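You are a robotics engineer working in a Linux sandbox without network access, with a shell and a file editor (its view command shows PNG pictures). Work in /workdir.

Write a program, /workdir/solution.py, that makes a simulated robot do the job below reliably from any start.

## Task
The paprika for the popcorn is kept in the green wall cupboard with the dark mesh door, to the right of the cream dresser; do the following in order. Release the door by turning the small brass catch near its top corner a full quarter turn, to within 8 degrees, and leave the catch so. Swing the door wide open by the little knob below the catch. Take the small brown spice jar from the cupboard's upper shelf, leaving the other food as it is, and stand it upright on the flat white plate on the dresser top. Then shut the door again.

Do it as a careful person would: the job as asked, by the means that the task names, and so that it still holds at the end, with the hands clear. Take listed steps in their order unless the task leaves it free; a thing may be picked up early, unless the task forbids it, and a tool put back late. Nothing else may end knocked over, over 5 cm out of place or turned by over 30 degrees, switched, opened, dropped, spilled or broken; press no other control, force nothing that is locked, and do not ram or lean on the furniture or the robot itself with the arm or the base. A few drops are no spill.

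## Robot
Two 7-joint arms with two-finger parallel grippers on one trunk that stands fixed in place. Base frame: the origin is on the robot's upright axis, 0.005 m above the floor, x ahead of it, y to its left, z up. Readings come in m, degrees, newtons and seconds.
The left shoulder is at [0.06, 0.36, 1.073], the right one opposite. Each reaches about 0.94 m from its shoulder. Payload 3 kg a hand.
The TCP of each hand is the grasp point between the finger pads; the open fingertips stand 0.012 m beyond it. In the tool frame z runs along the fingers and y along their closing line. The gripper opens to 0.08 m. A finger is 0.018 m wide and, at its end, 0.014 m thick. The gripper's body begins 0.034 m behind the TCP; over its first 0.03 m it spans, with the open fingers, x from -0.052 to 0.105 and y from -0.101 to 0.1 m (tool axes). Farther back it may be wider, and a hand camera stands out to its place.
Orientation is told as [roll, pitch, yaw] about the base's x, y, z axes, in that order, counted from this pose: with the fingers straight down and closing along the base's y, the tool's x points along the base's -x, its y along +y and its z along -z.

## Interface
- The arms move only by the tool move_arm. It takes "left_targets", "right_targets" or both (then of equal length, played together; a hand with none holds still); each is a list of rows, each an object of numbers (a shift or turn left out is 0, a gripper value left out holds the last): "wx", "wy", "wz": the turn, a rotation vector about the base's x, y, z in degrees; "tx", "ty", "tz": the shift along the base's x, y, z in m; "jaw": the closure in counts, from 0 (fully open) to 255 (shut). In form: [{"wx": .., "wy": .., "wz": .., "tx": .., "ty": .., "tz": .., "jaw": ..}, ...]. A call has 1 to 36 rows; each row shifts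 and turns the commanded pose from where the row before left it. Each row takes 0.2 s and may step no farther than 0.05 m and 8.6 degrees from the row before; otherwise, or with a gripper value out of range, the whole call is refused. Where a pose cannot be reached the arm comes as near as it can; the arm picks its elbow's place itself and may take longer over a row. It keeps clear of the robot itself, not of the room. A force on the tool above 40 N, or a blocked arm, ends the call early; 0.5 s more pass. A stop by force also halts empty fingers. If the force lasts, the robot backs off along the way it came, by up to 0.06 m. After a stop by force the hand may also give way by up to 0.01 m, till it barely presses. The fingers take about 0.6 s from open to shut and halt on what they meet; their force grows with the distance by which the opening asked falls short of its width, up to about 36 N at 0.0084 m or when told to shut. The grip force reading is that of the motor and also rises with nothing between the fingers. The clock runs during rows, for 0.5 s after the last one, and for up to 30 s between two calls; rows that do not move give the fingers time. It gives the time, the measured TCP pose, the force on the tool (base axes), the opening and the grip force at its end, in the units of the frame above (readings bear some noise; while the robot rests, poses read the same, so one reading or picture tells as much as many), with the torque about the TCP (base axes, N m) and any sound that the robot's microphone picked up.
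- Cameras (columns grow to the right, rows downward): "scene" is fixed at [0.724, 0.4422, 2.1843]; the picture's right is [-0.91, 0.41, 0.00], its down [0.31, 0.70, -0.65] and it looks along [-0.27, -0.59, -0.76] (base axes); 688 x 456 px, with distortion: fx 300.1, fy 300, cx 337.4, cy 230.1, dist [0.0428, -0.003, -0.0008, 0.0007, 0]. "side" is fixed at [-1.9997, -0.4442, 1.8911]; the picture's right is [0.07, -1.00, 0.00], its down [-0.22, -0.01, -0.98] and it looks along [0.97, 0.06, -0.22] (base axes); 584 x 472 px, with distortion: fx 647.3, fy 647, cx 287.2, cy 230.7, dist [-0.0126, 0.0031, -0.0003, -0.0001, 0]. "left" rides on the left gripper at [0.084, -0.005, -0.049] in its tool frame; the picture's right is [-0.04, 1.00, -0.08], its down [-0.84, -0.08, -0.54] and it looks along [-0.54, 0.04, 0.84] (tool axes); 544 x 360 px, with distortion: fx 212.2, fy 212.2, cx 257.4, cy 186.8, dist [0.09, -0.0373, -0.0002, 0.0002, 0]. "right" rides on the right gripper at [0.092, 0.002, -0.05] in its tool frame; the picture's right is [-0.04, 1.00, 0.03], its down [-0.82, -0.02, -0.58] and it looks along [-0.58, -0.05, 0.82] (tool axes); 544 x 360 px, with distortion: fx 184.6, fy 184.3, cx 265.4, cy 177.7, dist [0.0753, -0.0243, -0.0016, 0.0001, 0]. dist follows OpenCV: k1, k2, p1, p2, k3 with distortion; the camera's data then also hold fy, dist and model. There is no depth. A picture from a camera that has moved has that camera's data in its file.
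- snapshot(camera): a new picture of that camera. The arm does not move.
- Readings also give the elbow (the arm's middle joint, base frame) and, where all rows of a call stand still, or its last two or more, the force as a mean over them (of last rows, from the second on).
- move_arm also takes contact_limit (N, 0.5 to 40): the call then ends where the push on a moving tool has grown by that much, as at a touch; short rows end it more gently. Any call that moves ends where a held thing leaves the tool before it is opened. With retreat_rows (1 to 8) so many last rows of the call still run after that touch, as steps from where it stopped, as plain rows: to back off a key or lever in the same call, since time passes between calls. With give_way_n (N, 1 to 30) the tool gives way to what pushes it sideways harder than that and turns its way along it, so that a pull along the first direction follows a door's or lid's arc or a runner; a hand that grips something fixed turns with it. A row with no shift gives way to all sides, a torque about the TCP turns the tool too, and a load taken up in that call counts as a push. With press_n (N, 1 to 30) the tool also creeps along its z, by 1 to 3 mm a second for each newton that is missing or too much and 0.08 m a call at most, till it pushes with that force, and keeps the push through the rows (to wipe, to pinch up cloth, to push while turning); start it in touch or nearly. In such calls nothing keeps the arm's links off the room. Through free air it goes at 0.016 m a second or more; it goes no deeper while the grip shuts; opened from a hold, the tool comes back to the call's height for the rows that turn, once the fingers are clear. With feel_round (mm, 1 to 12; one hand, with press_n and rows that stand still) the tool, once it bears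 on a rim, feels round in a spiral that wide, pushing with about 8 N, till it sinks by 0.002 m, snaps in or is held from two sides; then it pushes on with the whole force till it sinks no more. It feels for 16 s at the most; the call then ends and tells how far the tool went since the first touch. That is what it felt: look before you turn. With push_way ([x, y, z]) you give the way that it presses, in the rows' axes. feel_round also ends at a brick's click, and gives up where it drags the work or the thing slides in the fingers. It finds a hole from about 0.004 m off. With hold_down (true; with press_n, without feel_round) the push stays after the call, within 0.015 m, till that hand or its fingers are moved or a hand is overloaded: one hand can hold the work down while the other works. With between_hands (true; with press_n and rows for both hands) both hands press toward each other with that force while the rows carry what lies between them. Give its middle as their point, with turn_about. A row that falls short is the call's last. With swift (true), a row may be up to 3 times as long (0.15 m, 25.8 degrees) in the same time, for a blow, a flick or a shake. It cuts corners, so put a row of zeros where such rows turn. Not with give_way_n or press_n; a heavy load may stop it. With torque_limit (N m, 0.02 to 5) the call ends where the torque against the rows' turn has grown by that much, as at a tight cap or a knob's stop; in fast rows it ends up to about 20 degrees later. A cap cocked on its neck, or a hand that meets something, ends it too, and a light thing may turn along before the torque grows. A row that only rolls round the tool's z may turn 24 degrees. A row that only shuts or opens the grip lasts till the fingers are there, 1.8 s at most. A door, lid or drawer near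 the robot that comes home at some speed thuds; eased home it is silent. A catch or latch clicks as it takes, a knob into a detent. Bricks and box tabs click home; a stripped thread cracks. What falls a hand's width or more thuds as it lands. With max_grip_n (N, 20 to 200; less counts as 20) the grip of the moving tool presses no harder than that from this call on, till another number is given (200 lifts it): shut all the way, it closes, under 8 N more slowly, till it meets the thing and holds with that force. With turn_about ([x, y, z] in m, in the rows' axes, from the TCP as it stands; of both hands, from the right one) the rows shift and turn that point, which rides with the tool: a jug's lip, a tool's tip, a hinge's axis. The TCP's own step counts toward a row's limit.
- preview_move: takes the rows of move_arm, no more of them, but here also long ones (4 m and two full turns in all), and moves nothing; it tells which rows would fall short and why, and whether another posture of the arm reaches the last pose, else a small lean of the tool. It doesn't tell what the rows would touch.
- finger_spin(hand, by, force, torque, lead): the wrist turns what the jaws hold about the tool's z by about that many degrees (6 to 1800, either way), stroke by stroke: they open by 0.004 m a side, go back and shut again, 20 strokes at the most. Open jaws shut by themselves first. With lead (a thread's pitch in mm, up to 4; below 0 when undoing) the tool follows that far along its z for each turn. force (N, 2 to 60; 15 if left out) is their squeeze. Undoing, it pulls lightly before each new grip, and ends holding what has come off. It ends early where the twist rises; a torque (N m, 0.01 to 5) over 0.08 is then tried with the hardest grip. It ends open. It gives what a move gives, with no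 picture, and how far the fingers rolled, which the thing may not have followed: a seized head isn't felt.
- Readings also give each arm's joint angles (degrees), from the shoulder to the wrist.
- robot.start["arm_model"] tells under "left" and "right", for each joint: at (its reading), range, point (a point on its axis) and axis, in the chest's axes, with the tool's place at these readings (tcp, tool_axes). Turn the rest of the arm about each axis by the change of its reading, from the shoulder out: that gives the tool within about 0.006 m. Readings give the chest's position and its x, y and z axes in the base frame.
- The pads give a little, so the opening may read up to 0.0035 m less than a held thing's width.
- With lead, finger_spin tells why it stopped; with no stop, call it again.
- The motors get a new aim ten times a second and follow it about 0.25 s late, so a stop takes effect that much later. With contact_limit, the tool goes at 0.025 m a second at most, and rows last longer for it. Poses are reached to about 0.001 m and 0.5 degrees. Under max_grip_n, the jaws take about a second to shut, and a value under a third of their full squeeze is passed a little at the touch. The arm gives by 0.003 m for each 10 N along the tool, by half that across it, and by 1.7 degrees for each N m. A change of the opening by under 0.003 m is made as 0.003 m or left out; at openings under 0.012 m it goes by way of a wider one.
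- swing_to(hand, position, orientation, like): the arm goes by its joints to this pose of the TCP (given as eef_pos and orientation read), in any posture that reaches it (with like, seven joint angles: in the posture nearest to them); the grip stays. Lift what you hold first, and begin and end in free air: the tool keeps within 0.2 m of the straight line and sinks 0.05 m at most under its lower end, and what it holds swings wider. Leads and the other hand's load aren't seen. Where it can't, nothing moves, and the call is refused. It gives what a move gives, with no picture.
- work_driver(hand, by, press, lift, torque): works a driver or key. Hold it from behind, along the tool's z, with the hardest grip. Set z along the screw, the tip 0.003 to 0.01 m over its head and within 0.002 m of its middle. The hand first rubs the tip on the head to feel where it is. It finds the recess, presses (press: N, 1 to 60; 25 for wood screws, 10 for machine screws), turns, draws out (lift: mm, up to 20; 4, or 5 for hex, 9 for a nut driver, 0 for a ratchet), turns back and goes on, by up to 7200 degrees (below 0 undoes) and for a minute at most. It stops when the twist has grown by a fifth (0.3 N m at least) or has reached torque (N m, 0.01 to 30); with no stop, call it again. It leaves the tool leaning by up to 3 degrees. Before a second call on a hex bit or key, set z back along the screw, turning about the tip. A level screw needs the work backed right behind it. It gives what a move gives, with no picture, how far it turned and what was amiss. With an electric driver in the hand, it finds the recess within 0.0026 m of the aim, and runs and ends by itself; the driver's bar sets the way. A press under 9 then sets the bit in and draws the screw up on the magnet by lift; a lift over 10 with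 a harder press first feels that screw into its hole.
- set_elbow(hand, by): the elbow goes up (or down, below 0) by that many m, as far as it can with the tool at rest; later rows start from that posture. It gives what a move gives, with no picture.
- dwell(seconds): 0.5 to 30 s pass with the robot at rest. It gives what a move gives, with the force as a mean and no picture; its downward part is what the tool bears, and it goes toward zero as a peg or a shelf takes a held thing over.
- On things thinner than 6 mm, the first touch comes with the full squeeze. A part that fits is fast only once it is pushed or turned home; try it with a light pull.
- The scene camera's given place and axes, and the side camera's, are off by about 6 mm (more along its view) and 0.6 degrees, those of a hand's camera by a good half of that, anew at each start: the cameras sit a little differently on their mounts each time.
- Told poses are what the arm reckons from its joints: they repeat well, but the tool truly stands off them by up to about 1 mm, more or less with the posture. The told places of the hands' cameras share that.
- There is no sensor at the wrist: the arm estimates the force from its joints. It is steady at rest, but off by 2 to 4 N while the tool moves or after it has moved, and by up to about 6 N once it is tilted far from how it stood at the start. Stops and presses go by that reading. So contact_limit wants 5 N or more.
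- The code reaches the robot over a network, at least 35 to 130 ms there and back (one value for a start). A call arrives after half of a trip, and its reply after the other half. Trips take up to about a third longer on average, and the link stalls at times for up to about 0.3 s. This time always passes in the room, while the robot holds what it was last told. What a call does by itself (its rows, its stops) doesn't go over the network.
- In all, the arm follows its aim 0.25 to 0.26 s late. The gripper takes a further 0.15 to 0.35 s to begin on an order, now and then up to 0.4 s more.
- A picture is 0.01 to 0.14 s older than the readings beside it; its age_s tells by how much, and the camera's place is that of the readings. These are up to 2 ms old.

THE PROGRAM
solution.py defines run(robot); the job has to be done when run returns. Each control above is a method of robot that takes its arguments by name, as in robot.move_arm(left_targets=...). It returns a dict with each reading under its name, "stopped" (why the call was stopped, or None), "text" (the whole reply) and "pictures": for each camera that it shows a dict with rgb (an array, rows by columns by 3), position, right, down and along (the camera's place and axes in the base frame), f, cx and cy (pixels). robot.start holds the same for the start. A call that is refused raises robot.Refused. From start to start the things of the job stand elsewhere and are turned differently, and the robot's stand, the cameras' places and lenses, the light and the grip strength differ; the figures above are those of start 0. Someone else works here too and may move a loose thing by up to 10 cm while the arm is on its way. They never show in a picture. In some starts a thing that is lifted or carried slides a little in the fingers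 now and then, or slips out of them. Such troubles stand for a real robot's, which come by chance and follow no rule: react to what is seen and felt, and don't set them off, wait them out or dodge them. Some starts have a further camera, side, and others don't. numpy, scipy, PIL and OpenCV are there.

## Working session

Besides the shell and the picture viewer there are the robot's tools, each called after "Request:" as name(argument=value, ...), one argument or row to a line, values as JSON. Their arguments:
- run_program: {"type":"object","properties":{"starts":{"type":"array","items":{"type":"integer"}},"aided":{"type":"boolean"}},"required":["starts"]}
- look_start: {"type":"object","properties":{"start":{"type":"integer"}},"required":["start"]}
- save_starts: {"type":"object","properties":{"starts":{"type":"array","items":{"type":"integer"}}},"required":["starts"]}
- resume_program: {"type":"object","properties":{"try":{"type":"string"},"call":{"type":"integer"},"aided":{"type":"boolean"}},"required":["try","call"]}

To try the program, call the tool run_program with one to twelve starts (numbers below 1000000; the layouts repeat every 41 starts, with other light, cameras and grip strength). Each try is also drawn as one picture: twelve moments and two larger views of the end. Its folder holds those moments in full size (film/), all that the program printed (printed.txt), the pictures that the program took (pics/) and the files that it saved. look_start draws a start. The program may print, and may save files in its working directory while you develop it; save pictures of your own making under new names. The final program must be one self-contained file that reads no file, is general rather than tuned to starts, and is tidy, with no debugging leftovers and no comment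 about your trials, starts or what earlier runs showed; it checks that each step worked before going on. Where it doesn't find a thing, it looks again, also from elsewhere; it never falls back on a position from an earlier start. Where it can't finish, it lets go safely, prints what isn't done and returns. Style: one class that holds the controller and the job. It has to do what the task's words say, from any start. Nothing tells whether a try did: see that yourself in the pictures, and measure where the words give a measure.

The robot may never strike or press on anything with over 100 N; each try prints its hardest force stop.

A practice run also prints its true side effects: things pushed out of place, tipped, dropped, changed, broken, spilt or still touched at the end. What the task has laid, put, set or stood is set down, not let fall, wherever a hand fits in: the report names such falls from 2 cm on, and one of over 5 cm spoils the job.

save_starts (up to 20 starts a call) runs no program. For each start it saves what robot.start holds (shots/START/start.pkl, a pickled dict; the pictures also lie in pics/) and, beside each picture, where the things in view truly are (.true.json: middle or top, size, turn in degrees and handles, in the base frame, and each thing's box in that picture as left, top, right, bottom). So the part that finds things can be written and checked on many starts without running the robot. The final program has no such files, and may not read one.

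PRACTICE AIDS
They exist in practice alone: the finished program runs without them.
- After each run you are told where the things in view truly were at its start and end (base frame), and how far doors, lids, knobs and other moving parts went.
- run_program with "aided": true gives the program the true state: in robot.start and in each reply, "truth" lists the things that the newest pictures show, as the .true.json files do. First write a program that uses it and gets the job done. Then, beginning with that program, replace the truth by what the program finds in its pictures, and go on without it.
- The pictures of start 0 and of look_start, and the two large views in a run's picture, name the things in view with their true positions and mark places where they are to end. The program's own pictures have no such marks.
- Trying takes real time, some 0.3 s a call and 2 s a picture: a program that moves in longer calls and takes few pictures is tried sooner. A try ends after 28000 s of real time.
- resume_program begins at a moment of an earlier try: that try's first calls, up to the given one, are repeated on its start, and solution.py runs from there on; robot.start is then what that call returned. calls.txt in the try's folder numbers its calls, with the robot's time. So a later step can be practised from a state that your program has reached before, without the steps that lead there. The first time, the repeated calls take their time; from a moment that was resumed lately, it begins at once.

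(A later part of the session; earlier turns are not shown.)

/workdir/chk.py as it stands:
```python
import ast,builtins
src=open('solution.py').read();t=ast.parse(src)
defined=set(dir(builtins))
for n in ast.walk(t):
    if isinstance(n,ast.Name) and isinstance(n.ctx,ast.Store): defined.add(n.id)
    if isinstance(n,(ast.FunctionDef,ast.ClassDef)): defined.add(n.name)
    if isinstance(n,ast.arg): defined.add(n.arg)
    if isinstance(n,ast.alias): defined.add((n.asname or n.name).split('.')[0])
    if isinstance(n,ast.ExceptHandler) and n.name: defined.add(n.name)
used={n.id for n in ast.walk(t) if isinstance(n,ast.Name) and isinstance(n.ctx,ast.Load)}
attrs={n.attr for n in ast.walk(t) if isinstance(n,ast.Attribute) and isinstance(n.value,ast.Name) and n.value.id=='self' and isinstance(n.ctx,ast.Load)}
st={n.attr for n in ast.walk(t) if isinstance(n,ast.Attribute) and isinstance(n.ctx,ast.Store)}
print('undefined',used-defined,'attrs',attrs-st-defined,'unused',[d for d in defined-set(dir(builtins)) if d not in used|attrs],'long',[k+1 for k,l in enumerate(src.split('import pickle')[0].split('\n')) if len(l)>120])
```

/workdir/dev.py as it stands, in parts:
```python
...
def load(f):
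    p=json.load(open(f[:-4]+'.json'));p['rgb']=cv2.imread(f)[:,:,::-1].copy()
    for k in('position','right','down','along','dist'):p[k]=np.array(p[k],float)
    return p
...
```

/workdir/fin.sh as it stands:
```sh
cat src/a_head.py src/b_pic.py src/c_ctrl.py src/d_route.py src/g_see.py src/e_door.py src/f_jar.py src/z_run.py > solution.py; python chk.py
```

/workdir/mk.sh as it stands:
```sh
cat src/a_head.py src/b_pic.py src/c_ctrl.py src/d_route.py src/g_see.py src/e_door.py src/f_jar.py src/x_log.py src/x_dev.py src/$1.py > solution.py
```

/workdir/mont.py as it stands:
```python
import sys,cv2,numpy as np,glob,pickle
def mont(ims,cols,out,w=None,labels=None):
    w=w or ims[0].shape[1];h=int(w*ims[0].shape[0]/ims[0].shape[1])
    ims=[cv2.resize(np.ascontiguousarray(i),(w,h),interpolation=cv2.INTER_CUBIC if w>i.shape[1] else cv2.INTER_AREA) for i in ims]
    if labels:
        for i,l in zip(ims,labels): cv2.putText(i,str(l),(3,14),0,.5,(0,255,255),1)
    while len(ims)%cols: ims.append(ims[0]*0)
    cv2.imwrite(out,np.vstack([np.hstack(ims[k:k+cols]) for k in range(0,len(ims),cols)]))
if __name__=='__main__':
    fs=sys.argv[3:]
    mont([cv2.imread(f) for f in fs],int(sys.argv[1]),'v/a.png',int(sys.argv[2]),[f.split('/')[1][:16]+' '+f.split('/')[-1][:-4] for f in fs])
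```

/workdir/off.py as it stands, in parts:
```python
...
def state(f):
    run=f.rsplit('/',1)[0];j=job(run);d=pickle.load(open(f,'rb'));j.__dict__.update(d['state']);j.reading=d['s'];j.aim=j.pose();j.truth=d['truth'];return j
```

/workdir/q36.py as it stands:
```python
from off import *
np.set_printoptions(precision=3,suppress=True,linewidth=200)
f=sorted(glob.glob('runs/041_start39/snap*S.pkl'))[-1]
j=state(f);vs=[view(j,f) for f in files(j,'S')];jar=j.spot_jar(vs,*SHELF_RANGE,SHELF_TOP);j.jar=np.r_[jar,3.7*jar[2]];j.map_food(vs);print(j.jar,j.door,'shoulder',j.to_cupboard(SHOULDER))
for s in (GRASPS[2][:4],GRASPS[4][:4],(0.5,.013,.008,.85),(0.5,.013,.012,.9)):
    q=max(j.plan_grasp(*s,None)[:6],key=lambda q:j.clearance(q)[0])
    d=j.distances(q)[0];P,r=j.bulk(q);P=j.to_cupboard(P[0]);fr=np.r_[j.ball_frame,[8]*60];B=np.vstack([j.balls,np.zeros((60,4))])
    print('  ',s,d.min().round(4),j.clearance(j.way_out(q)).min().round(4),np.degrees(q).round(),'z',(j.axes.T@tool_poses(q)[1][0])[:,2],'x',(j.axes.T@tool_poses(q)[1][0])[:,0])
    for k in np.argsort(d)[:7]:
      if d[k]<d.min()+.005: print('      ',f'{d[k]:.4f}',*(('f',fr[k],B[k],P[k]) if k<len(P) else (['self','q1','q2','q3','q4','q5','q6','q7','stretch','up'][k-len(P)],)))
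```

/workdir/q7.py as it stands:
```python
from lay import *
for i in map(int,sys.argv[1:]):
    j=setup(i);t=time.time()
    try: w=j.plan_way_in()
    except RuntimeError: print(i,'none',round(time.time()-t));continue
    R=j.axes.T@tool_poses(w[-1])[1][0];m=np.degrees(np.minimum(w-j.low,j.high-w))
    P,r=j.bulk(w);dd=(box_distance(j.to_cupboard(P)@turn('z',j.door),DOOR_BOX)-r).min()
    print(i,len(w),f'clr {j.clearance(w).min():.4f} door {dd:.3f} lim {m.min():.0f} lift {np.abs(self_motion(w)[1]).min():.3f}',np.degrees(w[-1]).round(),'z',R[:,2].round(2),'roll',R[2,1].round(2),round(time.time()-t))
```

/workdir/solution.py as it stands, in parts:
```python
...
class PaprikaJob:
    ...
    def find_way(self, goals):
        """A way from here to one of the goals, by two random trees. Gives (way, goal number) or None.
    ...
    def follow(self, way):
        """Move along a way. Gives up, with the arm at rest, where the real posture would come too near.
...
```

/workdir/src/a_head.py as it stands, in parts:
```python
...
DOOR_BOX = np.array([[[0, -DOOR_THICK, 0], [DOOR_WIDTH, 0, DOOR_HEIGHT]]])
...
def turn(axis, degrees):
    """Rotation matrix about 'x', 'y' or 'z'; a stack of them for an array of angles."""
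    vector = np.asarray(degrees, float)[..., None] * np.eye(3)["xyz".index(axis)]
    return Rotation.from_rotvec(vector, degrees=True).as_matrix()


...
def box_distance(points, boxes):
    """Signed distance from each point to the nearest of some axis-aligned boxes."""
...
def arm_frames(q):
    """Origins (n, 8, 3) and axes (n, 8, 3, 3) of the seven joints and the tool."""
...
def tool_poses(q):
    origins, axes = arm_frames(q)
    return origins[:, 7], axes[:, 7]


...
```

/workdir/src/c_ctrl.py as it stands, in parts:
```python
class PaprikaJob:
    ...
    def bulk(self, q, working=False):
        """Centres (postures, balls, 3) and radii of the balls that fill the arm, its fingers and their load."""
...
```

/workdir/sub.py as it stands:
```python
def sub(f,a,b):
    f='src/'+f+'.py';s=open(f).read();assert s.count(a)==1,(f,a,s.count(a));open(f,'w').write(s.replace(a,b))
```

```bash
cd /workdir && export OMP_NUM_THREADS=1 OPENBLAS_NUM_THREADS=1 && cat dev.py | head -20; cat > q38.py <<'E'
from off import *
np.set_printoptions(precision=3,suppress=True,linewidth=200)
for f in sorted(glob.glob('runs/*/log.pkl')):
    try: L=pickle.load(open(f,'rb'))
    except Exception: continue
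    run=f[:-8];S=sorted(glob.glob(run+'/snap*J.pkl'))
    if not L or len(L[0])!=3 or not S: continue
    try: j=state(S[0])
    except Exception: continue
    t0=j.reading['time_s'];R=[]
    for n,k,a in L:
        if t0-40<a['time_s']<t0+50:
            q=np.radians(a['right_joint angles']);P,r=j.bulk(q,True);h,C=j.true;D=C@turn('z',j.door)
            l=(P[0]-h)@D;d=box_distance(l,DOOR_BOX)-r;d[j.ball_frame>3]=1;b=d.argmin();O,A=arm_frames(q);fr=j.ball_frame[b]
            c=np.clip(l[b],*DOOR_BOX[0]);R.append((d[b],fr,(h+D@c-O[0,fr])@A[0,fr],c,a['time_s']))
    R.sort(key=lambda x:x[0])
    if R[0][0]<.014: print(run[5:],f'{R[0][0]:.4f}',*R[0][1:],round(j.door,1))
E
python q38.py
```

```text
import numpy as np, cv2, pickle, json, glob
from scipy.spatial.transform import Rotation as Rot
from kin import project
from mont import mont
np.set_printoptions(precision=4,suppress=True,linewidth=200)
def cup_from(things):
    t={x['name']:x for x in things};h=np.array(t['meat safe door']['pivot']);v=np.array(t['meat safe catch']['pivot'])-h
    yaw=np.arctan2(v[1],v[0])-np.arctan2(-0.0205,0.407);return h,Rot.from_euler('z',yaw).as_matrix()
def cup(i): return cup_from(json.load(open(f'shots/{i}/pics/000_scene.true.json'))['things'])
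def load(f):
    p=json.load(open(f[:-4]+'.json'));p['rgb']=cv2.imread(f)[:,:,::-1].copy()
    for k in('position','right','down','along','dist'):p[k]=np.array(p[k],float)
    return p
def local(p,h,C):
    p=dict(p);p['position']=C.T@(p['position']-h)
    for k in('right','down','along'):p[k]=C.T@p[k]
    return p
def rect(p,axis,val,a,b,res,tick,gam=.7):
    A=np.arange(a[0],a[1],res);B=np.arange(b[1],b[0],-res);AA,BB=np.meshgrid(A,B)
    P=np.insert(np.c_[AA.ravel(),BB.ravel()],axis,val,axis=1);uv,z=project(p,P)
023_start6 0.0050 1 [-0.032 -0.14  -0.053] [ 0.392 -0.018  0.   ] 234.8 104.6
023_start60 0.0020 1 [-0.031 -0.187 -0.052] [ 0.392 -0.018  0.   ] 246.4 104.4
025_start1 0.0140 2 [ 0.092  0.    -0.088] [ 0.38  -0.018  0.   ] 250.2 105
025_start51 0.0132 1 [-0.061 -0.147 -0.037] [ 0.392 -0.018  0.   ] 244.1 105.0
025_start60 0.0126 1 [-0.039 -0.181 -0.06 ] [ 0.392 -0.018  0.   ] 226.5 105
026_start1 0.0135 2 [ 0.092  0.001 -0.087] [ 0.378 -0.018  0.   ] 231.4 105
026_start19 0.0058 1 [-0.028 -0.183 -0.059] [ 0.392 -0.018  0.   ] 204.3 105
026_start2 0.0117 1 [-0.068 -0.147 -0.018] [ 0.392 -0.018  0.   ] 217.1 105
029_start19 0.0096 1 [-0.028 -0.182 -0.063] [ 0.392 -0.018  0.   ] 204.7 105
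030_start101 0.0095 1 [-0.028 -0.182 -0.062] [ 0.392 -0.018  0.   ] 182.7 105
030_start129 0.0113 1 [-0.042 -0.136 -0.053] [ 0.392 -0.018  0.   ] 219.7 105
030_start90 0.0139 2 [ 0.093 -0.    -0.085] [ 0.312 -0.018  0.   ] 251.2 104.9
030_start97 0.0133 1 [-0.033 -0.149 -0.062] [ 0.392 -0.018  0.   ] 221.0 105
041_start36 0.0068 1 [-0.049 -0.174 -0.043] [ 0.392 -0.018  0.   ] 218.2 105
053_start36 0.0134 1 [-0.059 -0.171 -0.041] [ 0.392 -0.018  0.   ] 245.5 105
053_start39 0.0042 1 [-0.01  -0.169 -0.061] [ 0.392 -0.018  0.   ] 237.0 105
```

```bash
cd /workdir && export OMP_NUM_THREADS=1 OPENBLAS_NUM_THREADS=1 && cat > q39.py <<'E'
from off import *
np.set_printoptions(precision=4,suppress=True,linewidth=200)
run='runs/053_start39';j=state(sorted(glob.glob(run+'/snap*J.pkl'))[-1])
L=pickle.load(open(run+'/log.pkl','rb'));a=next(a for n,k,a in L if a['time_s']==237.0)
q=np.radians(a['right_joint angles']);P,r=j.bulk(q,True);h,C=j.true;l=(P[0]-h)@C@turn('z',105)
d=box_distance(l,DOOR_BOX)-r
for b in np.argsort(d)[:12]: print(d[b].round(4),j.ball_frame[b],j.balls[b],l[b])
print(a['right_elbow'],arm_frames(q)[0][0,3],a['right_eef_pos'],tool_poses(q)[0])
print([t for t in j.robot.start.get('truth',[]) or __import__('json').load(open('shots/39/pics/000_scene.true.json'))['things'] if t['name']=='meat safe door'])
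print(j.robot.start['chest position'],j.robot.start['arm_model']['right']['point'][:3])
E
python q39.py; ls runs/053_start39/film; ls *.py | tr '\n' ' '
```

```text
0.0042 1 [ 0.    -0.18   0.     0.059] [ 0.4523 -0.037   0.0001]
0.0062 3 [0.    0.    0.062 0.056] [ 0.3834 -0.0802  0.1503]
0.0074 1 [ 0.     -0.15    0.0017  0.059 ] [ 0.4553 -0.0149 -0.02  ]
0.0124 2 [ 0.     0.    -0.11   0.058] [ 0.4511 -0.0562  0.0176]
0.0188 1 [ 0.     -0.12    0.0033  0.059 ] [ 0.4582  0.0071 -0.0402]
0.0193 1 [ 0.    -0.15   0.012  0.057] [ 0.4656 -0.0155 -0.02  ]
0.0207 2 [ 0.     0.    -0.09   0.058] [ 0.4503 -0.0709  0.0311]
0.0219 2 [ 0.02   0.016 -0.075  0.056] [ 0.4261 -0.088   0.0331]
0.0239 3 [-0.0156  0.0195  0.0505  0.056 ] [ 0.3636 -0.0979  0.1574]
0.0288 2 [ 0.02   0.003 -0.055  0.056] [ 0.4287 -0.0945  0.0559]
0.0307 2 [ 0.     0.    -0.07   0.058] [ 0.4494 -0.0857  0.0446]
0.0324 2 [ 0.0408  0.0053 -0.0367  0.056 ] [ 0.4072 -0.1051  0.0701]
[0.2919, -0.3992, 1.3001] [ 0.2919 -0.3991  1.2996] [0.3171, -0.9408, 1.4915] [[ 0.3169 -0.9414  1.4917]]
[{'name': 'meat safe door', 'centre': [0.459, -0.798, 1.414], 'handles': [[0.636, -0.772, 1.314]], 'moves': 'turns', 'axis': [0.0, 0.0, 1.0], 'pivot': [0.263, -0.784, 1.194], 'now': 0.0, 'shut_open': [0.0, 105.0], 'box': [294, 75, 387, 175]}]
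[-0.0, -0.0001, 1.0731] [[0.06, -0.36, 0.0], [0.06, -0.36, 0.0], [-0.0493, -0.182, 0.2371]]
00_0s.png
01_20s.png
02_52s.png
03_70s.png
04_100s.png
05_122s.png
06_169s.png
07_203s.png
08_250s.png
09_271s.png
10_341s.png
11_391s.png
arm.py chk.py col.py ct.py ct2.py dev.py dr.py dr2.py e1.py fake.py final_v1.py final_v2.py kin.py lay.py mont.py nr.py off.py p1.py p2.py p3.py p4.py p5.py p6.py p7.py p8.py p9.py pv.py q1.py q10.py q11.py q12.py q13.py q14.py q15.py q16.py q17.py q18.py q19.py q2.py q20.py q21.py q22.py q23.py q24.py q25.py q26.py q27.py q28.py q29.py q3.py q30.py q31.py q32.py q33.py q34.py q35.py q36.py q37.py q38.py q39.py q4.py q5.py q6.py q7.py q8.py q9.py room.py sn.py solution.py st1.py st2.py st3.py st4.py st5.py st6.py st7.py sub.py t1.py t2.py tab.py tab2.py xbase.py 
```

```bash
cd /workdir && export OMP_NUM_THREADS=1 OPENBLAS_NUM_THREADS=1 && python - <<'E'
from sub import sub
sub('a_head','(1, (0, 0, .01), (0, -.18, 0), .059)','(1, (0, 0, 0), (0, -.2, 0), .063)')
E
sh fin.sh; sed -i 's/^for s in (GRASPS.*/for s in (GRASPS[4][:4],GRASPS[5][:4]):/; s/041_start39/053_start39/' q36.py; (python q36.py > o1.txt 2>&1 &  python q7.py 6 19 7 18 10 2 > o2.txt 2>&1; wait); cat o1.txt o2.txt | cut -c1-170
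```

```text
undefined set() attrs set() unused ['__init__', '_', 'run'] long []
[ 0.044 -0.154  0.021  0.078] 105 shoulder [-0.213  0.417 -0.121]
   (0.5, 0.013, 0.005, 0.75) 0.0008 0.0008 [  10.   54. -108.   83.  -20.   53.  -91.] z [-0.693 -0.721 -0.017] x [-0.291  0.258  0.921]
       0.0008 f 8 [0. 0. 0. 0.] [ 0.02  -0.131  0.27 ]
       0.0010 f 1 [ 0.    -0.167  0.     0.063] [-0.081  0.443 -0.023]
       0.0016 f 4 [0.    0.055 0.    0.051] [0.159 0.032 0.203]
       0.0018 f 8 [0. 0. 0. 0.] [ 0.022 -0.132  0.264]
       0.0018 f 7 [ 0.     0.092 -0.06   0.012] [ 0.037 -0.056  0.251]
       0.0022 f 7 [ 0.009  0.089 -0.046  0.013] [ 0.027 -0.066  0.26 ]
       0.0048 f 7 [-0.009  0.089 -0.046  0.013] [ 0.032 -0.071  0.243]
   (0.5, 0.016, 0.007, 0.8) 0.0013 0.0013 [  10.   55. -108.   84.  -23.   51.  -88.] z [-0.697 -0.715  0.043] x [-0.261  0.309  0.915]
       0.0013 f 7 [ 0.009  0.089 -0.046  0.013] [ 0.028 -0.065  0.261]
       0.0023 f 8 [0. 0. 0. 0.] [ 0.023 -0.131  0.269]
       0.0027 f 1 [ 0.    -0.167  0.     0.063] [-0.079  0.444 -0.025]
       0.0027 f 4 [0.    0.055 0.    0.051] [0.155 0.032 0.198]
       0.0028 f 8 [0. 0. 0. 0.] [ 0.021 -0.13   0.274]
       0.0033 f 7 [ 0.     0.092 -0.06   0.012] [ 0.038 -0.056  0.251]
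       0.0058 f 7 [ 0.     0.08  -0.08   0.024] [ 0.06  -0.049  0.255]
6 10 clr 0.0076 door 0.008 lim 33 lift 0.091 [   6.   52. -109.   81.  -15.   69. -100.] z [-0.8  -0.56 -0.21] roll -0.3 3
19 11 clr 0.0077 door 0.009 lim 41 lift 0.061 [  -6.   52. -104.   58.   -2.   78.  -94.] z [-0.75 -0.59 -0.29] roll -0.49 6
7 23 clr 0.0110 door 0.019 lim 18 lift 0.064 [  -6.   74. -133.   68.   82.   71. -155.] z [-0.08 -0.9  -0.43] roll -0.3 5
18 26 clr 0.0130 door 0.037 lim 18 lift 0.063 [ -27.   72. -129.   65.   88.   66. -178.] z [-0.08 -0.91 -0.4 ] roll -0.02 2
10 22 clr 0.0099 door 0.014 lim 20 lift 0.083 [  -7.   66. -123.   78.   66.   60. -188.] z [-0.12 -0.9  -0.42] roll 0.17 4
2 7 clr 0.0106 door 0.013 lim 20 lift 0.074 [   4.   66. -125.   64.   17.   98. -125.] z [-0.81 -0.38 -0.45] roll -0.1 2
```

```bash
cd /workdir && export OMP_NUM_THREADS=1 OPENBLAS_NUM_THREADS=1 && python - <<'E'
from sub import sub
sub('d_route','''        for _ in range(12):
            found = len(goals) and next(filter(None, (self.find_way(goals) for _ in range(4))), None)
            if not found:
                break
            if self.follow(found[0]):
''','''        patience = 12
        while patience > 0 and len(goals):
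            found = self.find_way(goals)
            patience -= 1 if found else 3
            if found and self.follow(found[0]):
''')
E
sh fin.sh; cp solution.py final_v3.py; cat src/b_pic.py
```

```text
undefined set() attrs set() unused ['__init__', 'run', '_'] long []


# A view is a picture's dict with its colours as floats and its camera's axes as a matrix.

def project(view, points):
    """Pixels of base-frame points, and whether each lies in the picture."""
    local = (points - view["position"]) @ view["axes"]
    x, y = np.moveaxis(local[..., :2] / np.maximum(local[..., 2:], 1e-4), -1, 0)
    k1, k2, p1, p2, k3 = view["dist"]
    r = x * x + y * y
    bulge = 1 + r * (k1 + r * (k2 + r * k3))
    u = view["cx"] + view["f"] * (x * bulge + 2 * p1 * x * y + p2 * (r + 2 * x * x))
    v = view["cy"] + view["fy"] * (y * bulge + 2 * p2 * x * y + p1 * (r + 2 * y * y))
    rows, columns = view["rgb"].shape[:2]
    unfolded = (r < 12) & (1 + r * (3 * k1 + 5 * k2 * r) > 0.3)
    return np.stack([u, v], -1), unfolded & (u > 2) & (v > 2) & (u < columns - 3) & (v < rows - 3)


def past_hand(view, points):
    """Whether the camera sees each point past its own hand's fingers and palm."""
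    clear = np.ones(points.shape[:-1], bool)
    if "hand" not in view:
        return clear
    position, rotation, gap = view["hand"]
    eye, local = (view["position"] - position) @ rotation, (points - position) @ rotation
    for face in (0.012, -0.012):
        share = (eye[0] - face) / np.maximum(eye[0] - local[..., 0], 1e-6)
        _, y, z = np.moveaxis(eye + share[..., None] * (local - eye), -1, 0)
        out = np.abs(y) - gap / 2
        finger = (z < 0.016) & (out > -0.003) & (out < 0.028 - 0.6 * z)
        clear &= (share > 1) | ~(finger | (z < -0.022))
    return clear


def sample(image, pixels):
    """An image's values between its pixels."""
    u, v = (np.clip(pixels[..., k], 0, image.shape[1 - k] - 1.001) for k in (0, 1))
    column, row = u.astype(int), v.astype(int)
    u, v = (u - column)[..., None], (v - row)[..., None]
    return ((image[row, column] * (1 - u) + image[row, column + 1] * u) * (1 - v)
            + (image[row + 1, column] * (1 - u) + image[row + 1, column + 1] * u) * v)


def colours(view, points):
    """Logarithms of red, green and blue at points, and whether the camera sees each."""
    pixels, seen = project(view, points)
    return sample(view["log"], pixels), seen & past_hand(view, points)


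def steps(view, outline, width):
    """The change of colour from outside an outline to inside, so many pixels each way; 0 where unseen.

    An outline is its points, its direction at each, and roughly the way out.
    """
    points, tangents, outward = outline
    rays = points - view["position"]
    across = unit(np.cross(tangents, rays)) * np.linalg.norm(rays, axis=-1, keepdims=True) * width / view["f"]
    across *= np.sign((across * outward).sum(-1, keepdims=True))
    (inner, outer), seen = colours(view, np.array([points - across, points + across]))
    return (inner - outer) * seen.all(0)[..., None]


def soft(values, scale=0.25):
    return values / np.hypot(values, scale)


def straight_edges(edges, origin, axes):
    """The outline of a part's straight edges, for each of many turns of the part."""
    start, end, inward = np.moveaxis(edges[:, :, None], 1, 0)
    local = np.broadcast_arrays(start + np.linspace(0, 1, 20)[:, None] * (end - start), end - start, -inward)
    points, tangents, outward = np.einsum("nij,okj->onki", axes, np.reshape(local, (3, -1, 3)))
    return origin + points, tangents, outward


def circle(centre, first, second, angles):
    """The outline of circles, given by two radii at right angles, at these angles in rad."""
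    cos, sin = np.cos(angles)[..., None], np.sin(angles)[..., None]
    outward = cos * first[..., None, :] + sin * second[..., None, :]
    tangents = cos * second[..., None, :] - sin * first[..., None, :]
    return np.array(np.broadcast_arrays(centre[..., None, :] + outward, tangents, outward))


def jar_outlines(view, foot, axis, radius):
    """For jars with these feet, axes and radii: the outlines of the body, the lid's lower edge and its top."""
    axis, radius = np.broadcast_to(axis, foot.shape), np.reshape(radius, (-1, 1))
    aside = np.cross(axis, view["position"] - foot)
    limb = np.arccos(np.minimum(radius / np.linalg.norm(aside, axis=1, keepdims=True), 0.9))
    aside, up = unit(aside) * radius, axis * radius * JAR_HEIGHT
    front = np.cross(aside, axis)
    flanks = np.concatenate([circle(foot + level * up, 0.96 * front, 0.96 * aside, limb * [-1, 1])
                             for level in np.linspace(0.1, 0.68, 6)], 2)
    flanks[1] = axis[:, None]
    bottom = circle(foot + 0.02 * up, 0.93 * front, 0.93 * aside, limb * np.linspace(-0.8, 0.8, 7))
    collar = circle(foot + 0.8 * up, 0.89 * front, 0.89 * aside, limb * np.linspace(-0.7, 0.7, 7))
    collar[2] *= -1
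    lid = circle(foot + up, 0.885 * front, 0.885 * aside, np.linspace(-3, 3, 20))
    return np.concatenate([flanks, bottom], 2), collar, lid


def jar_match(view, foot, radius):
    """How well upright jars on these feet match a view: a red body under a grey lid."""
    body, collar, lid = (steps(view, outline, 1.5) for outline in jar_outlines(view, foot, UP, radius))
    redder = soft(np.hstack([body, collar]) @ RED)
    return (redder.mean(1) + soft(np.linalg.norm(np.hstack([body, collar, lid]), axis=2), 0.6).mean(1)) / 2


def jar_redness(view, foot, radius):
    """How much redder than their surroundings upright jars on these feet would be in a view."""
    aside = unit(np.cross(UP, view["position"] - foot)) * np.reshape(radius, (-1, 1))
    levels = [foot + np.multiply.outer(level * JAR_HEIGHT * radius, UP) for level in (0.08, 0.3, 0.5, 0.62, 0.72)]
    on = np.hstack([circle(level, np.cross(aside, UP), aside, np.linspace(-0.7, 0.7, 4))[0] for level in levels])
    off = np.stack([level + side * aside for level in levels for side in (-1.5, 1.5)], 1)
    (inner, seen), (outer, _) = colours(view, on), colours(view, off)
    return ((inner @ RED - 0.7 * (outer @ RED).mean(1, keepdims=True)) * seen).mean(1)


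def find_edge(view, line, inward, reach):
    """Where the green paint ends, across a line of points, looking so many pixels each way.

    Gives the pixels found, the line's normals there, and each point's weight.
    """
    pixels, seen = project(view, line)
    along = unit(np.gradient(pixels, axis=0) + 1e-9)
    normals = along[:, ::-1] * [1, -1]
    normals *= np.sign(((project(view, line + 0.002 * inward)[0] - pixels) * normals).sum(1))[:, None]
    offsets = np.arange(-reach, reach + 0.01, 0.1)
    across = pixels[:, None] + offsets[:, None] * normals[:, None]
    profile = np.mean([sample(view["rgb"], across + k * along[:, None]) for k in range(-3, 4)], 0) @ [-0.5, 1, 0]
    slope = ndimage.gaussian_filter1d(profile, 8, axis=1, order=1, mode="nearest")
    best = slope.argmax(1)
    seen &= past_hand(view, line) & (best > 4) & (best < len(offsets) - 5)
    return pixels + offsets[best, None] * normals, normals, seen * np.clip(slope.max(1) / 0.3, 0, 1)
```

Request:
run_program(
  starts=[41,43,44,45,46,47,48,49],
)

```text
start 41: the program ran to its end; ended at 281 s after 130 calls; force stops 0; side effects: none; picture: runs/054_start41/film.png
truly, at the start (base frame, m): meat safe catch middle [0.557, -0.83, 1.495], turned to -0.0 degrees (shut 0.0, open 90.0); meat safe door middle [0.36, -0.838, 1.415], turned to 0.0 degrees (shut 0.0, open 105.0); spice jar middle [0.334, -0.873, 1.464], turned -70.0 degrees; enamel plate middle [0.633, 0.046, 0.865], turned -3.0 degrees; cheese wheel middle [0.301, -0.924, 1.249], turned -172.0 degrees; grater crank middle [0.677, 0.424, 0.943], turned to 0.0 degrees (shut 0.0, open 360.0); dry salami middle [0.464, -0.905, 1.445], turned 174.0 degrees; sunflower oil bottle middle [0.945, 0.327, 1.552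], turned -93.0 degrees; ham sandwich middle [0.467, -0.961, 1.228]
truly, at the end (base frame, m): meat safe catch middle [0.572, -0.831, 1.511], turned to 90.0 degrees (shut 0.0, open 90.0); meat safe door middle [0.36, -0.838, 1.415], turned to -0.0 degrees (shut 0.0, open 105.0); spice jar middle [0.628, 0.046, 0.9], turned 2.0 degrees; enamel plate middle [0.633, 0.046, 0.865], turned -3.0 degrees; dry salami middle [0.464, -0.905, 1.445], turned 174.0 degrees; dry salami middle [0.467, -0.988, 1.445], turned 179.0 degrees; grater crank middle [0.677, 0.424, 0.943], turned to 0.0 degrees (shut 0.0, open 360.0); cheese wheel middle [0.301, -0.924, 1.249], turned -172.0 degrees; ham sandwich middle [0.467, -0.961, 1.228]; napkin ring drawer middle [0.87, -0.586, 1.311], slid to 0.0 (shut 0.0, open 0.122); tea ball drawer middle [0.863, -0.698, 1.311], slid to 0.0 (shut 0.0, open 0.122); sunflower oil bottle middle [0.945, 0.327, 1.552], turned -93.0 degrees; enamel mug middle [0.816, -0.363, 1.435], turned -179.0 degrees
truly, parts that move: meat safe catch turns from 0 (shut) to 90 (open) degrees: -0 at the start, -0 to 90 on the way, 90 at the end; meat safe door turns from 0 (shut) to 105 (open) degrees: 0 at the start, 0 to 105 on the way, -0 at the end; grater crank turns from 0 (shut) to 360 (open) degrees: 0 at the start, 0 to 0 on the way, 0 at the end; dial scale pan slides from 0 (shut) to 30 (open) mm: 0 at the start, 0 to 0 on the way, 0 at the end; egg cup drawer slides from 0 (shut) to 122 (open) mm: 0 at the start, 0 to 0 on the way, 0 at the end; cake candle drawer slides from 0 (shut) to 122 (open) mm: 0 at the start, 0 to 0 on the way, 0 at the end; tea ball drawer slides from 0 (shut) to 122 (open) mm: 0 at the start, 0 to 0 on the way, 0 at the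 end; napkin ring drawer slides from 0 (shut) to 122 (open) mm: 0 at the start, 0 to 0 on the way, 0 at the end

start 43: the program ran to its end; ended at 405 s after 167 calls; force stops 0; side effects: none; picture: runs/054_start43/film.png
truly, at the start (base frame, m): meat safe catch middle [0.667, -0.707, 1.498], turned to -0.0 degrees (shut 0.0, open 90.0); meat safe door middle [0.474, -0.743, 1.417], turned to 0.0 degrees (shut 0.0, open 105.0); spice jar middle [0.34, -0.816, 1.466], turned -104.0 degrees; enamel plate middle [0.62, 0.17, 0.868], turned 5.0 degrees; dial scale pan middle [0.76, -0.39, 1.056], slid to 0.0 (shut 0.0, open 0.03); napkin ring drawer middle [0.943, -0.421, 1.314], slid to 0.0 (shut 0.0, open 0.122); cake candle drawer middle [0.925, -0.196, 1.314], slid to 0.0 (shut 0.0, open 0.122); mould drawer middle [0.898, 0.141, 1.314], slid to 0.0 (shut 0.0, open 0.122); enamel mug middle [0.869, 0.11, 1.438], turned -135.0 degrees; grater crank middle [0.61, 0.551, 0.945], turned to 0.0 degrees (shut 0.0, open 360.0); sunflower oil bottle middle [0.89, 0.493, 1.554], turned -85.0 degrees; tea ball drawer middle [0.952, -0.534, 1.314], slid to 0.0 (shut 0.0, open 0.122); dial scale middle [0.761, -0.39, 0.938], turned -85.0 degrees; bench light switch middle [0.985, 0.31, 1.201], turned to 30.0 degrees (shut -30.0, open 30.0); toothpick drawer middle [0.916, -0.084, 1.314], slid to 0.0 (shut 0.0, open 0.122)
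truly, at the end (base frame, m): meat safe catch middle [0.682, -0.706, 1.513], turned to 90.0 degrees (shut 0.0, open 90.0); meat safe door middle [0.474, -0.743, 1.417], turned to 0.0 degrees (shut 0.0, open 105.0); spice jar middle [0.622, 0.174, 0.902], turned 18.0 degrees; enamel plate middle [0.62, 0.17, 0.868], turned 5.0 degrees; dry salami middle [0.549, -0.816, 1.447], turned 168.0 degrees; mould drawer middle [0.898, 0.141, 1.314], slid to 0.0 (shut 0.0, open 0.122); enamel mug middle [0.869, 0.11, 1.438], turned -135.0 degrees; grater crank middle [0.61, 0.551, 0.945], turned to 0.0 degrees (shut 0.0, open 360.0); sunflower oil bottle middle [0.89, 0.493, 1.554], turned -85.0 degrees; napkin ring drawer middle [0.943, -0.421, 1.314], slid to 0.0 (shut 0.0, open 0.122); dry salami middle [0.578, -0.907, 1.447], turned -176.0 degrees; tea ball drawer middle [0.952, -0.534, 1.314], slid to 0.0 (shut 0.0, open 0.122); ham sandwich middle [0.597, -0.85, 1.231]; bench light switch middle [0.985, 0.31, 1.201], turned to 30.0 degrees (shut -30.0, open 30.0)
truly, parts that move: meat safe catch turns from 0 (shut) to 90 (open) degrees: -0 at the start, -0 to 90 on the way, 90 at the end; meat safe door turns from 0 (shut) to 105 (open) degrees: 0 at the start, 0 to 100.7 on the way, 0 at the end; dial scale pan slides from 0 (shut) to 30 (open) mm: 0 at the start, 0 to 0 on the way, 0 at the end; napkin ring drawer slides from 0 (shut) to 122 (open) mm: 0 at the start, 0 to 0 on the way, 0 at the end; cake candle drawer slides from 0 (shut) to 122 (open) mm: 0 at the start, 0 to 0 on the way, 0 at the end; mould drawer slides from 0 (shut) to 122 (open) mm: 0 at the start, 0 to 0 on the way, 0 at the end; grater crank turns from 0 (shut) to 360 (open) degrees: 0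 at the start, 0 to 0 on the way, 0 at the end; tea ball drawer slides from 0 (shut) to 122 (open) mm: 0 at the start, 0 to 0 on the way, 0 at the end

start 44: the program ran to its end; ended at 237 s after 90 calls; force stops 0; side effects: none; picture: runs/054_start44/film.png
truly, at the start (base frame, m): meat safe catch middle [0.7, -0.809, 1.498], turned to -0.0 degrees (shut 0.0, open 90.0); meat safe door middle [0.505, -0.833, 1.418], turned to 0.0 degrees (shut 0.0, open 105.0); spice jar middle [0.467, -1.075, 1.465], turned 104.0 degrees; enamel plate middle [0.665, 0.092, 0.868], turned 180.0 degrees; cheese wheel middle [0.419, -0.96, 1.248], turned 170.0 degrees; grater crank middle [0.721, 0.45, 0.946], turned to 0.0 degrees (shut 0.0, open 360.0); dry salami middle [0.553, -0.914, 1.448], turned -161.0 degrees; sandwich press lid middle [-0.021, -0.828, 0.941], turned to -0.0 degrees (shut 0.0, open 100.0); left shutter middle [0.013, -0.967, 1.648], turned to 158.7 degrees (shut 0.0, open 170.0)
truly, at the end (base frame, m): meat safe catch middle [0.716, -0.809, 1.514], turned to 90.0 degrees (shut 0.0, open 90.0); meat safe door middle [0.505, -0.833, 1.418], turned to -0.0 degrees (shut 0.0, open 105.0); spice jar middle [0.467, -1.075, 1.465], turned 104.0 degrees; enamel plate middle [0.665, 0.092, 0.868], turned 180.0 degrees; dry salami middle [0.553, -0.914, 1.448], turned -161.0 degrees; dry salami middle [0.611, -0.986, 1.448], turned -173.0 degrees; grater crank middle [0.721, 0.45, 0.946], turned to 0.0 degrees (shut 0.0, open 360.0); ham sandwich middle [0.622, -0.947, 1.231]; napkin ring drawer middle [0.994, -0.541, 1.314], slid to 0.0 (shut 0.0, open 0.122); tea ball drawer middle [0.996, -0.654, 1.314], slid to 0.0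 (shut 0.0, open 0.122); cheese wheel middle [0.419, -0.96, 1.248], turned 170.0 degrees
truly, parts that move: meat safe catch turns from 0 (shut) to 90 (open) degrees: -0 at the start, -0 to 90 on the way, 90 at the end; meat safe door turns from 0 (shut) to 105 (open) degrees: 0 at the start, 0 to 105 on the way, -0 at the end; grater crank turns from 0 (shut) to 360 (open) degrees: 0 at the start, 0 to 0 on the way, 0 at the end; sandwich press lid turns from 0 (shut) to 100 (open) degrees: -0 at the start, -0 to -0 on the way, -0 at the end; left shutter turns from 0 (shut) to 170 (open) degrees: 158.7 at the start, 158.7 to 158.7 on the way, 158.7 at the end; tea ball drawer slides from 0 (shut) to 122 (open) mm: 0 at the start, 0 to 0 on the way, 0 at the end; napkin ring drawer slides from 0 (shut) to 122 (open) mm: 0 at the start, 0 to 0 on the way, 0 at the end; calendar weekday dial turns from 0 (shut) to 270 (open) degrees: 130.7 at the start, 130.7 to 130.7 on the way, 130.7 at the end
Not done: stand the jar on the plate (the arm can't reach the jar without touching the cupboard).

start 45: the program ran to its end; ended at 373 s after 147 calls; force stops 0; side effects: none; picture: runs/054_start45/film.png
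truly, at the start (base frame, m): meat safe catch middle [0.612, -0.878, 1.493], turned to -0.0 degrees (shut 0.0, open 90.0); meat safe door middle [0.415, -0.885, 1.412], turned to 0.0 degrees (shut 0.0, open 105.0); spice jar middle [0.358, -0.961, 1.459], turned 2.0 degrees; enamel plate middle [0.697, -0.003, 0.863], turned -4.0 degrees; cheese wheel middle [0.354, -1.078, 1.245], turned 178.0 degrees; grater crank middle [0.744, 0.374, 0.94], turned to 0.0 degrees (shut 0.0, open 360.0); dry salami middle [0.52, -0.973, 1.441], turned 156.0 degrees; ham sandwich middle [0.521, -1.008, 1.226]; dry salami middle [0.474, -1.046, 1.441], turned 174.0 degrees; lard pot middle [1.001, 0.402, 1.43], turned -94.0 degrees
truly, at the end (base frame, m): meat safe catch middle [0.627, -0.879, 1.508], turned to 90.0 degrees (shut 0.0, open 90.0); meat safe door middle [0.415, -0.885, 1.412], turned to -0.0 degrees (shut 0.0, open 105.0); spice jar middle [0.685, -0.002, 0.895], turned 66.0 degrees; enamel plate middle [0.697, -0.003, 0.863], turned -4.0 degrees; dry salami middle [0.52, -0.973, 1.441], turned 156.0 degrees; dry salami middle [0.473, -1.046, 1.441], turned 174.0 degrees; grater crank middle [0.744, 0.374, 0.94], turned to 0.0 degrees (shut 0.0, open 360.0); ham sandwich middle [0.521, -1.008, 1.226]; napkin ring drawer middle [0.928, -0.637, 1.309], slid to 0.0 (shut 0.0, open 0.122); tea ball drawer middle [0.92, -0.749, 1.309], slid to 0.0 (shut 0.0, open 0.122); lard pot middle [1.001, 0.402, 1.43], turned -94.0 degrees
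truly, parts that move: meat safe catch turns from 0 (shut) to 90 (open) degrees: -0 at the start, -0 to 90 on the way, 90 at the end; meat safe door turns from 0 (shut) to 105 (open) degrees: 0 at the start, 0 to 105 on the way, -0 at the end; grater crank turns from 0 (shut) to 360 (open) degrees: 0 at the start, 0 to 0 on the way, 0 at the end; tea ball drawer slides from 0 (shut) to 122 (open) mm: 0 at the start, 0 to 0 on the way, 0 at the end; napkin ring drawer slides from 0 (shut) to 122 (open) mm: 0 at the start, 0 to 0 on the way, 0 at the end; calendar weekday dial turns from 0 (shut) to 270 (open) degrees: 136.8 at the start, 136.8 to 136.8 on the way, 136.8 at the end; calendar month dial turns from 0 (shut) to 308 (open) degrees: 198.7 at the start, 198.7 to 198.7 on the way, 198.7 at the end; dial scale pan slides from 0 (shut) to 30 (open) mm: 0 at the start, 0 to 0 on the way, 0 at the end

start 46: the program ran to its end; ended at 406 s after 156 calls; force stops 0; side effects: none; picture: runs/054_start46/film.png
truly, at the start (base frame, m): meat safe catch middle [0.693, -0.77, 1.491], turned to -0.0 degrees (shut 0.0, open 90.0); meat safe door middle [0.499, -0.804, 1.41], turned to 0.0 degrees (shut 0.0, open 105.0); spice jar middle [0.472, -0.929, 1.46], turned 107.0 degrees; enamel plate middle [0.634, 0.036, 0.861], turned -85.0 degrees; grater crank middle [0.656, 0.488, 0.938], turned to 0.0 degrees (shut 0.0, open 360.0); lard pot middle [0.906, 0.549, 1.428], turned -86.0 degrees; lard pot lid middle [0.906, 0.549, 1.444], turned -86.0 degrees; sunflower oil bottle middle [0.934, 0.426, 1.547], turned -86.0 degrees; sandwich press lid middle [-0.027, -0.822, 0.934], turned to -0.0 degrees (shut 0.0, open 100.0)
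truly, at the end (base frame, m): meat safe catch middle [0.708, -0.769, 1.506], turned to 89.6 degrees (shut 0.0, open 90.0); meat safe door middle [0.499, -0.804, 1.41], turned to -0.0 degrees (shut 0.0, open 105.0); spice jar middle [0.472, -0.929, 1.46], turned 107.0 degrees; enamel plate middle [0.634, 0.036, 0.861], turned -85.0 degrees; dry salami middle [0.613, -0.873, 1.44], turned 157.0 degrees; grater crank middle [0.656, 0.488, 0.938], turned to 0.0 degrees (shut 0.0, open 360.0); dry salami middle [0.607, -0.961, 1.44], turned 175.0 degrees; lard pot middle [0.906, 0.549, 1.428], turned -86.0 degrees; lard pot lid middle [0.906, 0.549, 1.444], turned -86.0 degrees; ham sandwich middle [0.62, -0.912, 1.224]; sunflower oil bottle middle [0.934, 0.426, 1.547], turned -86.0 degrees; napkin ring drawer middle [0.973, -0.489, 1.307], slid to 0.0 (shut 0.0, open 0.122); tea ball drawer middle [0.981, -0.602, 1.307], slid to 0.0 (shut 0.0, open 0.122)
truly, parts that move: meat safe catch turns from 0 (shut) to 90 (open) degrees: -0 at the start, -0 to 89.6 on the way, 89.6 at the end; meat safe door turns from 0 (shut) to 105 (open) degrees: 0 at the start, 0 to 2.9 on the way, -0 at the end; grater crank turns from 0 (shut) to 360 (open) degrees: 0 at the start, 0 to 0 on the way, 0 at the end; sandwich press lid turns from 0 (shut) to 100 (open) degrees: -0 at the start, -0 to -0 on the way, -0 at the end; napkin ring drawer slides from 0 (shut) to 122 (open) mm: 0 at the start, 0 to 0 on the way, 0 at the end; egg cup drawer slides from 0 (shut) to 122 (open) mm: 0 at the start, 0 to 0 on the way, 0 at the end; tea ball drawer slides from 0 (shut) to 122 (open) mm: 0 at the start, 0 to 0 on the way, 0 at the end; cake candle drawer slides from 0 (shut) to 122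 (open) mm: 0 at the start, 0 to 0 on the way, 0 at the end
Not done: open the door (the door stays at 4 degrees).
Not done: the steps after that one.

start 47: the program ran to its end; ended at 401 s after 173 calls; force stops 0; side effects: none; picture: runs/054_start47/film.png
truly, at the start (base frame, m): meat safe catch middle [0.574, -0.827, 1.493], turned to -0.0 degrees (shut 0.0, open 90.0); meat safe door middle [0.377, -0.825, 1.412], turned to 0.0 degrees (shut 0.0, open 105.0); spice jar middle [0.215, -0.921, 1.458], turned -137.0 degrees; enamel plate middle [0.695, 0.043, 0.863], turned -6.0 degrees; cheese wheel middle [0.314, -0.947, 1.243], turned 157.0 degrees; dry salami middle [0.417, -0.924, 1.442], turned 176.0 degrees; grater crank middle [0.759, 0.419, 0.94], turned to 0.0 degrees (shut 0.0, open 360.0); ham sandwich middle [0.478, -0.953, 1.226]
truly, at the end (base frame, m): meat safe catch middle [0.589, -0.828, 1.508], turned to 90.0 degrees (shut 0.0, open 90.0); meat safe door middle [0.377, -0.825, 1.412], turned to 0.0 degrees (shut 0.0, open 105.0); spice jar middle [0.689, 0.041, 0.894], turned -17.0 degrees; enamel plate middle [0.695, 0.044, 0.863], turned -6.0 degrees; dry salami middle [0.417, -0.924, 1.442], turned 176.0 degrees; dry salami middle [0.466, -0.999, 1.442], turned -175.0 degrees; grater crank middle [0.759, 0.419, 0.94], turned to 0.0 degrees (shut 0.0, open 360.0); napkin ring drawer middle [0.9, -0.599, 1.309], slid to 0.0 (shut 0.0, open 0.122); ham sandwich middle [0.478, -0.953, 1.226]; tea ball drawer middle [0.887, -0.711, 1.309], slid to 0.0 (shut 0.0, open 0.122); egg cup drawer middle [0.912, -0.487, 1.309], slid to 0.0 (shut 0.0, open 0.122); cheese wheel middle [0.314, -0.947, 1.243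], turned 157.0 degrees
truly, parts that move: meat safe catch turns from 0 (shut) to 90 (open) degrees: -0 at the start, -0 to 90 on the way, 90 at the end; meat safe door turns from 0 (shut) to 105 (open) degrees: 0 at the start, 0 to 100.7 on the way, 0 at the end; grater crank turns from 0 (shut) to 360 (open) degrees: 0 at the start, 0 to 0 on the way, 0 at the end; dial scale pan slides from 0 (shut) to 30 (open) mm: 0 at the start, 0 to 0 on the way, 0 at the end; cake candle drawer slides from 0 (shut) to 122 (open) mm: 0 at the start, 0 to 0 on the way, 0 at the end; toothpick drawer slides from 0 (shut) to 122 (open) mm: 0 at the start, 0 to 0 on the way, 0 at the end; egg cup drawer slides from 0 (shut) to 122 (open) mm: 0 at the start, 0 to 0 on the way, 0 at the end; piping drawer slides from 0 (shut) to 122 (open) mm: 0 at the start, 0 to 0 on the way, 0 at the end

start 48: the program ran to its end; ended at 421 s after 172 calls; force stops 0; side effects: none; picture: runs/054_start48/film.png
truly, at the start (base frame, m): meat safe catch middle [0.728, -0.688, 1.506], turned to -0.0 degrees (shut 0.0, open 90.0); meat safe door middle [0.536, -0.728, 1.425], turned to 0.0 degrees (shut 0.0, open 105.0); spice jar middle [0.466, -0.933, 1.471], turned 157.0 degrees; enamel plate middle [0.663, 0.188, 0.876], turned 6.0 degrees; sandwich press lid middle [0.011, -0.765, 0.949], turned to -0.0 degrees (shut 0.0, open 100.0); grater crank middle [0.645, 0.568, 0.953], turned to 0.0 degrees (shut 0.0, open 360.0); mould drawer middle [0.942, 0.165, 1.322], slid to 0.0 (shut 0.0, open 0.122); enamel mug middle [0.913, 0.133, 1.446], turned -134.0 degrees; left shutter middle [0.047, -0.887, 1.656], turned to 154.4 degrees (shut 0.0, open 170.0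); lard pot middle [0.893, 0.639, 1.443], turned -84.0 degrees
truly, at the end (base frame, m): meat safe catch middle [0.743, -0.686, 1.521], turned to 90.0 degrees (shut 0.0, open 90.0); meat safe door middle [0.536, -0.728, 1.425], turned to -0.0 degrees (shut 0.0, open 105.0); spice jar middle [0.664, 0.179, 0.907], turned -104.0 degrees; enamel plate middle [0.663, 0.188, 0.876], turned 6.0 degrees; dry salami middle [0.631, -0.78, 1.455], turned -170.0 degrees; dry salami middle [0.615, -0.881, 1.455], turned -160.0 degrees; ham sandwich middle [0.661, -0.832, 1.239]; grater crank middle [0.645, 0.568, 0.953], turned to 0.0 degrees (shut 0.0, open 360.0); mould drawer middle [0.942, 0.165, 1.322], slid to 0.0 (shut 0.0, open 0.122); napkin ring drawer middle [0.998, -0.397, 1.322], slid to 0.0 (shut 0.0, open 0.122); tea ball drawer middle [1.01, -0.509, 1.322], slid to 0.0 (shut 0.0, open 0.122); enamel mug middle [0.913, 0.133, 1.446], turned -134.0 degrees; lard pot middle [0.893, 0.639, 1.443], turned -84.0 degrees
truly, parts that move: meat safe catch turns from 0 (shut) to 90 (open) degrees: -0 at the start, -0 to 90 on the way, 90 at the end; meat safe door turns from 0 (shut) to 105 (open) degrees: 0 at the start, 0 to 105 on the way, -0 at the end; sandwich press lid turns from 0 (shut) to 100 (open) degrees: -0 at the start, -0 to -0 on the way, -0 at the end; grater crank turns from 0 (shut) to 360 (open) degrees: 0 at the start, 0 to 0 on the way, 0 at the end; mould drawer slides from 0 (shut) to 122 (open) mm: 0 at the start, 0 to 0 on the way, 0 at the end; left shutter turns from 0 (shut) to 170 (open) degrees: 154.4 at the start, 154.4 to 154.4 on the way, 154.4 at the end; tea ball drawer slides from 0 (shut) to 122 (open) mm: 0 at the start,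 0 to 0 on the way, 0 at the end; napkin ring drawer slides from 0 (shut) to 122 (open) mm: 0 at the start, 0 to 0 on the way, 0 at the end

start 49: the program ran to its end; ended at 378 s after 155 calls; force stops 0; side effects: none; picture: runs/054_start49/film.png
truly, at the start (base frame, m): meat safe catch middle [0.723, -0.709, 1.509], turned to -0.0 degrees (shut 0.0, open 90.0); meat safe door middle [0.529, -0.74, 1.429], turned to 0.0 degrees (shut 0.0, open 105.0); spice jar middle [0.42, -0.846, 1.477], turned 78.0 degrees; enamel plate middle [0.684, 0.118, 0.879], turned -88.0 degrees; sandwich press lid middle [0.002, -0.753, 0.952], turned to -0.0 degrees (shut 0.0, open 100.0); grater crank middle [0.698, 0.55, 0.957], turned to 0.0 degrees (shut 0.0, open 360.0); cheese wheel middle [0.487, -0.939, 1.264], turned -175.0 degrees; left shutter middle [0.043, -0.892, 1.659], turned to 159.1 degrees (shut 0.0, open 170.0)
truly, at the end (base frame, m): meat safe catch middle [0.738, -0.708, 1.525], turned to 90.0 degrees (shut 0.0, open 90.0); meat safe door middle [0.529, -0.74, 1.429], turned to -0.0 degrees (shut 0.0, open 105.0); spice jar middle [0.688, 0.115, 0.913], turned 172.0 degrees; enamel plate middle [0.684, 0.118, 0.879], turned -88.0 degrees; dry salami middle [0.599, -0.804, 1.458], turned -147.0 degrees; dry salami middle [0.57, -0.911, 1.458], turned -143.0 degrees; ham sandwich middle [0.649, -0.85, 1.242]; grater crank middle [0.698, 0.55, 0.957], turned to 0.0 degrees (shut 0.0, open 360.0); napkin ring drawer middle [1.006, -0.431, 1.325], slid to 0.0 (shut 0.0, open 0.122); tea ball drawer middle [1.012, -0.543, 1.325], slid to 0.0 (shut 0.0, open 0.122)
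truly, parts that move: meat safe catch turns from 0 (shut) to 90 (open) degrees: -0 at the start, -0 to 90 on the way, 90 at the end; meat safe door turns from 0 (shut) to 105 (open) degrees: 0 at the start, 0 to 105 on the way, -0 at the end; sandwich press lid turns from 0 (shut) to 100 (open) degrees: -0 at the start, -0 to -0 on the way, -0 at the end; grater crank turns from 0 (shut) to 360 (open) degrees: 0 at the start, 0 to 0 on the way, 0 at the end; left shutter turns from 0 (shut) to 170 (open) degrees: 159.1 at the start, 159.1 to 159.1 on the way, 159.1 at the end; napkin ring drawer slides from 0 (shut) to 122 (open) mm: 0 at the start, 0 to 0 on the way, 0 at the end; egg cup drawer slides from 0 (shut) to 122 (open) mm: 0 at the start, 0 to 0 on the way, 0 at the end; tea ball drawer slides from 0 (shut) to 122 (open) mm: 0 at the start, 0 to 0 on the way, 0 at the end
```

```bash
cd /workdir && sh mk.sh x_t6; sed -n 20,75p runs/054_start46/calls.txt | tr '\n' ';'
```

```text
20 54.7 s move_arm;21 58.2 s move_arm;22 61.0 s move_arm;23 64.2 s move_arm;24 67.0 s move_arm;25 69.6 s move_arm;26 70.7 s set_elbow;27 73.2 s move_arm;28 73.3 s snapshot;29 78.6 s move_arm;30 81.6 s move_arm;31 84.6 s move_arm;32 85.6 s set_elbow;33 90.4 s move_arm;34 91.4 s set_elbow;35 95.0 s move_arm;36 95.8 s move_arm;37 95.9 s snapshot;38 98.0 s move_arm;39 106.3 s move_arm;40 109.8 s move_arm;41 113.2 s move_arm;42 116.8 s move_arm;43 120.0 s move_arm;44 123.2 s move_arm;45 123.2 s snapshot;46 128.4 s move_arm;47 132.2 s move_arm;48 136.0 s move_arm;49 139.6 s move_arm;50 140.4 s move_arm;51 140.4 s snapshot;52 142.6 s move_arm;53 150.7 s move_arm;54 154.3 s move_arm;55 155.7 s set_elbow;56 159.3 s move_arm;57 160.6 s set_elbow;58 163.4 s move_arm;59 163.4 s snapshot;60 169.2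 s move_arm;61 172.6 s move_arm;62 173.5 s set_elbow;63 177.9 s move_arm;64 181.3 s move_arm;65 184.5 s move_arm;66 185.6 s set_elbow;67 187.2 s move_arm;68 188.0 s move_arm;69 188.1 s snapshot;70 190.2 s move_arm;71 199.5 s move_arm;72 206.0 s move_arm;73 210.3 s move_arm;74 214.9 s move_arm;75 218.5 s move_arm;
```

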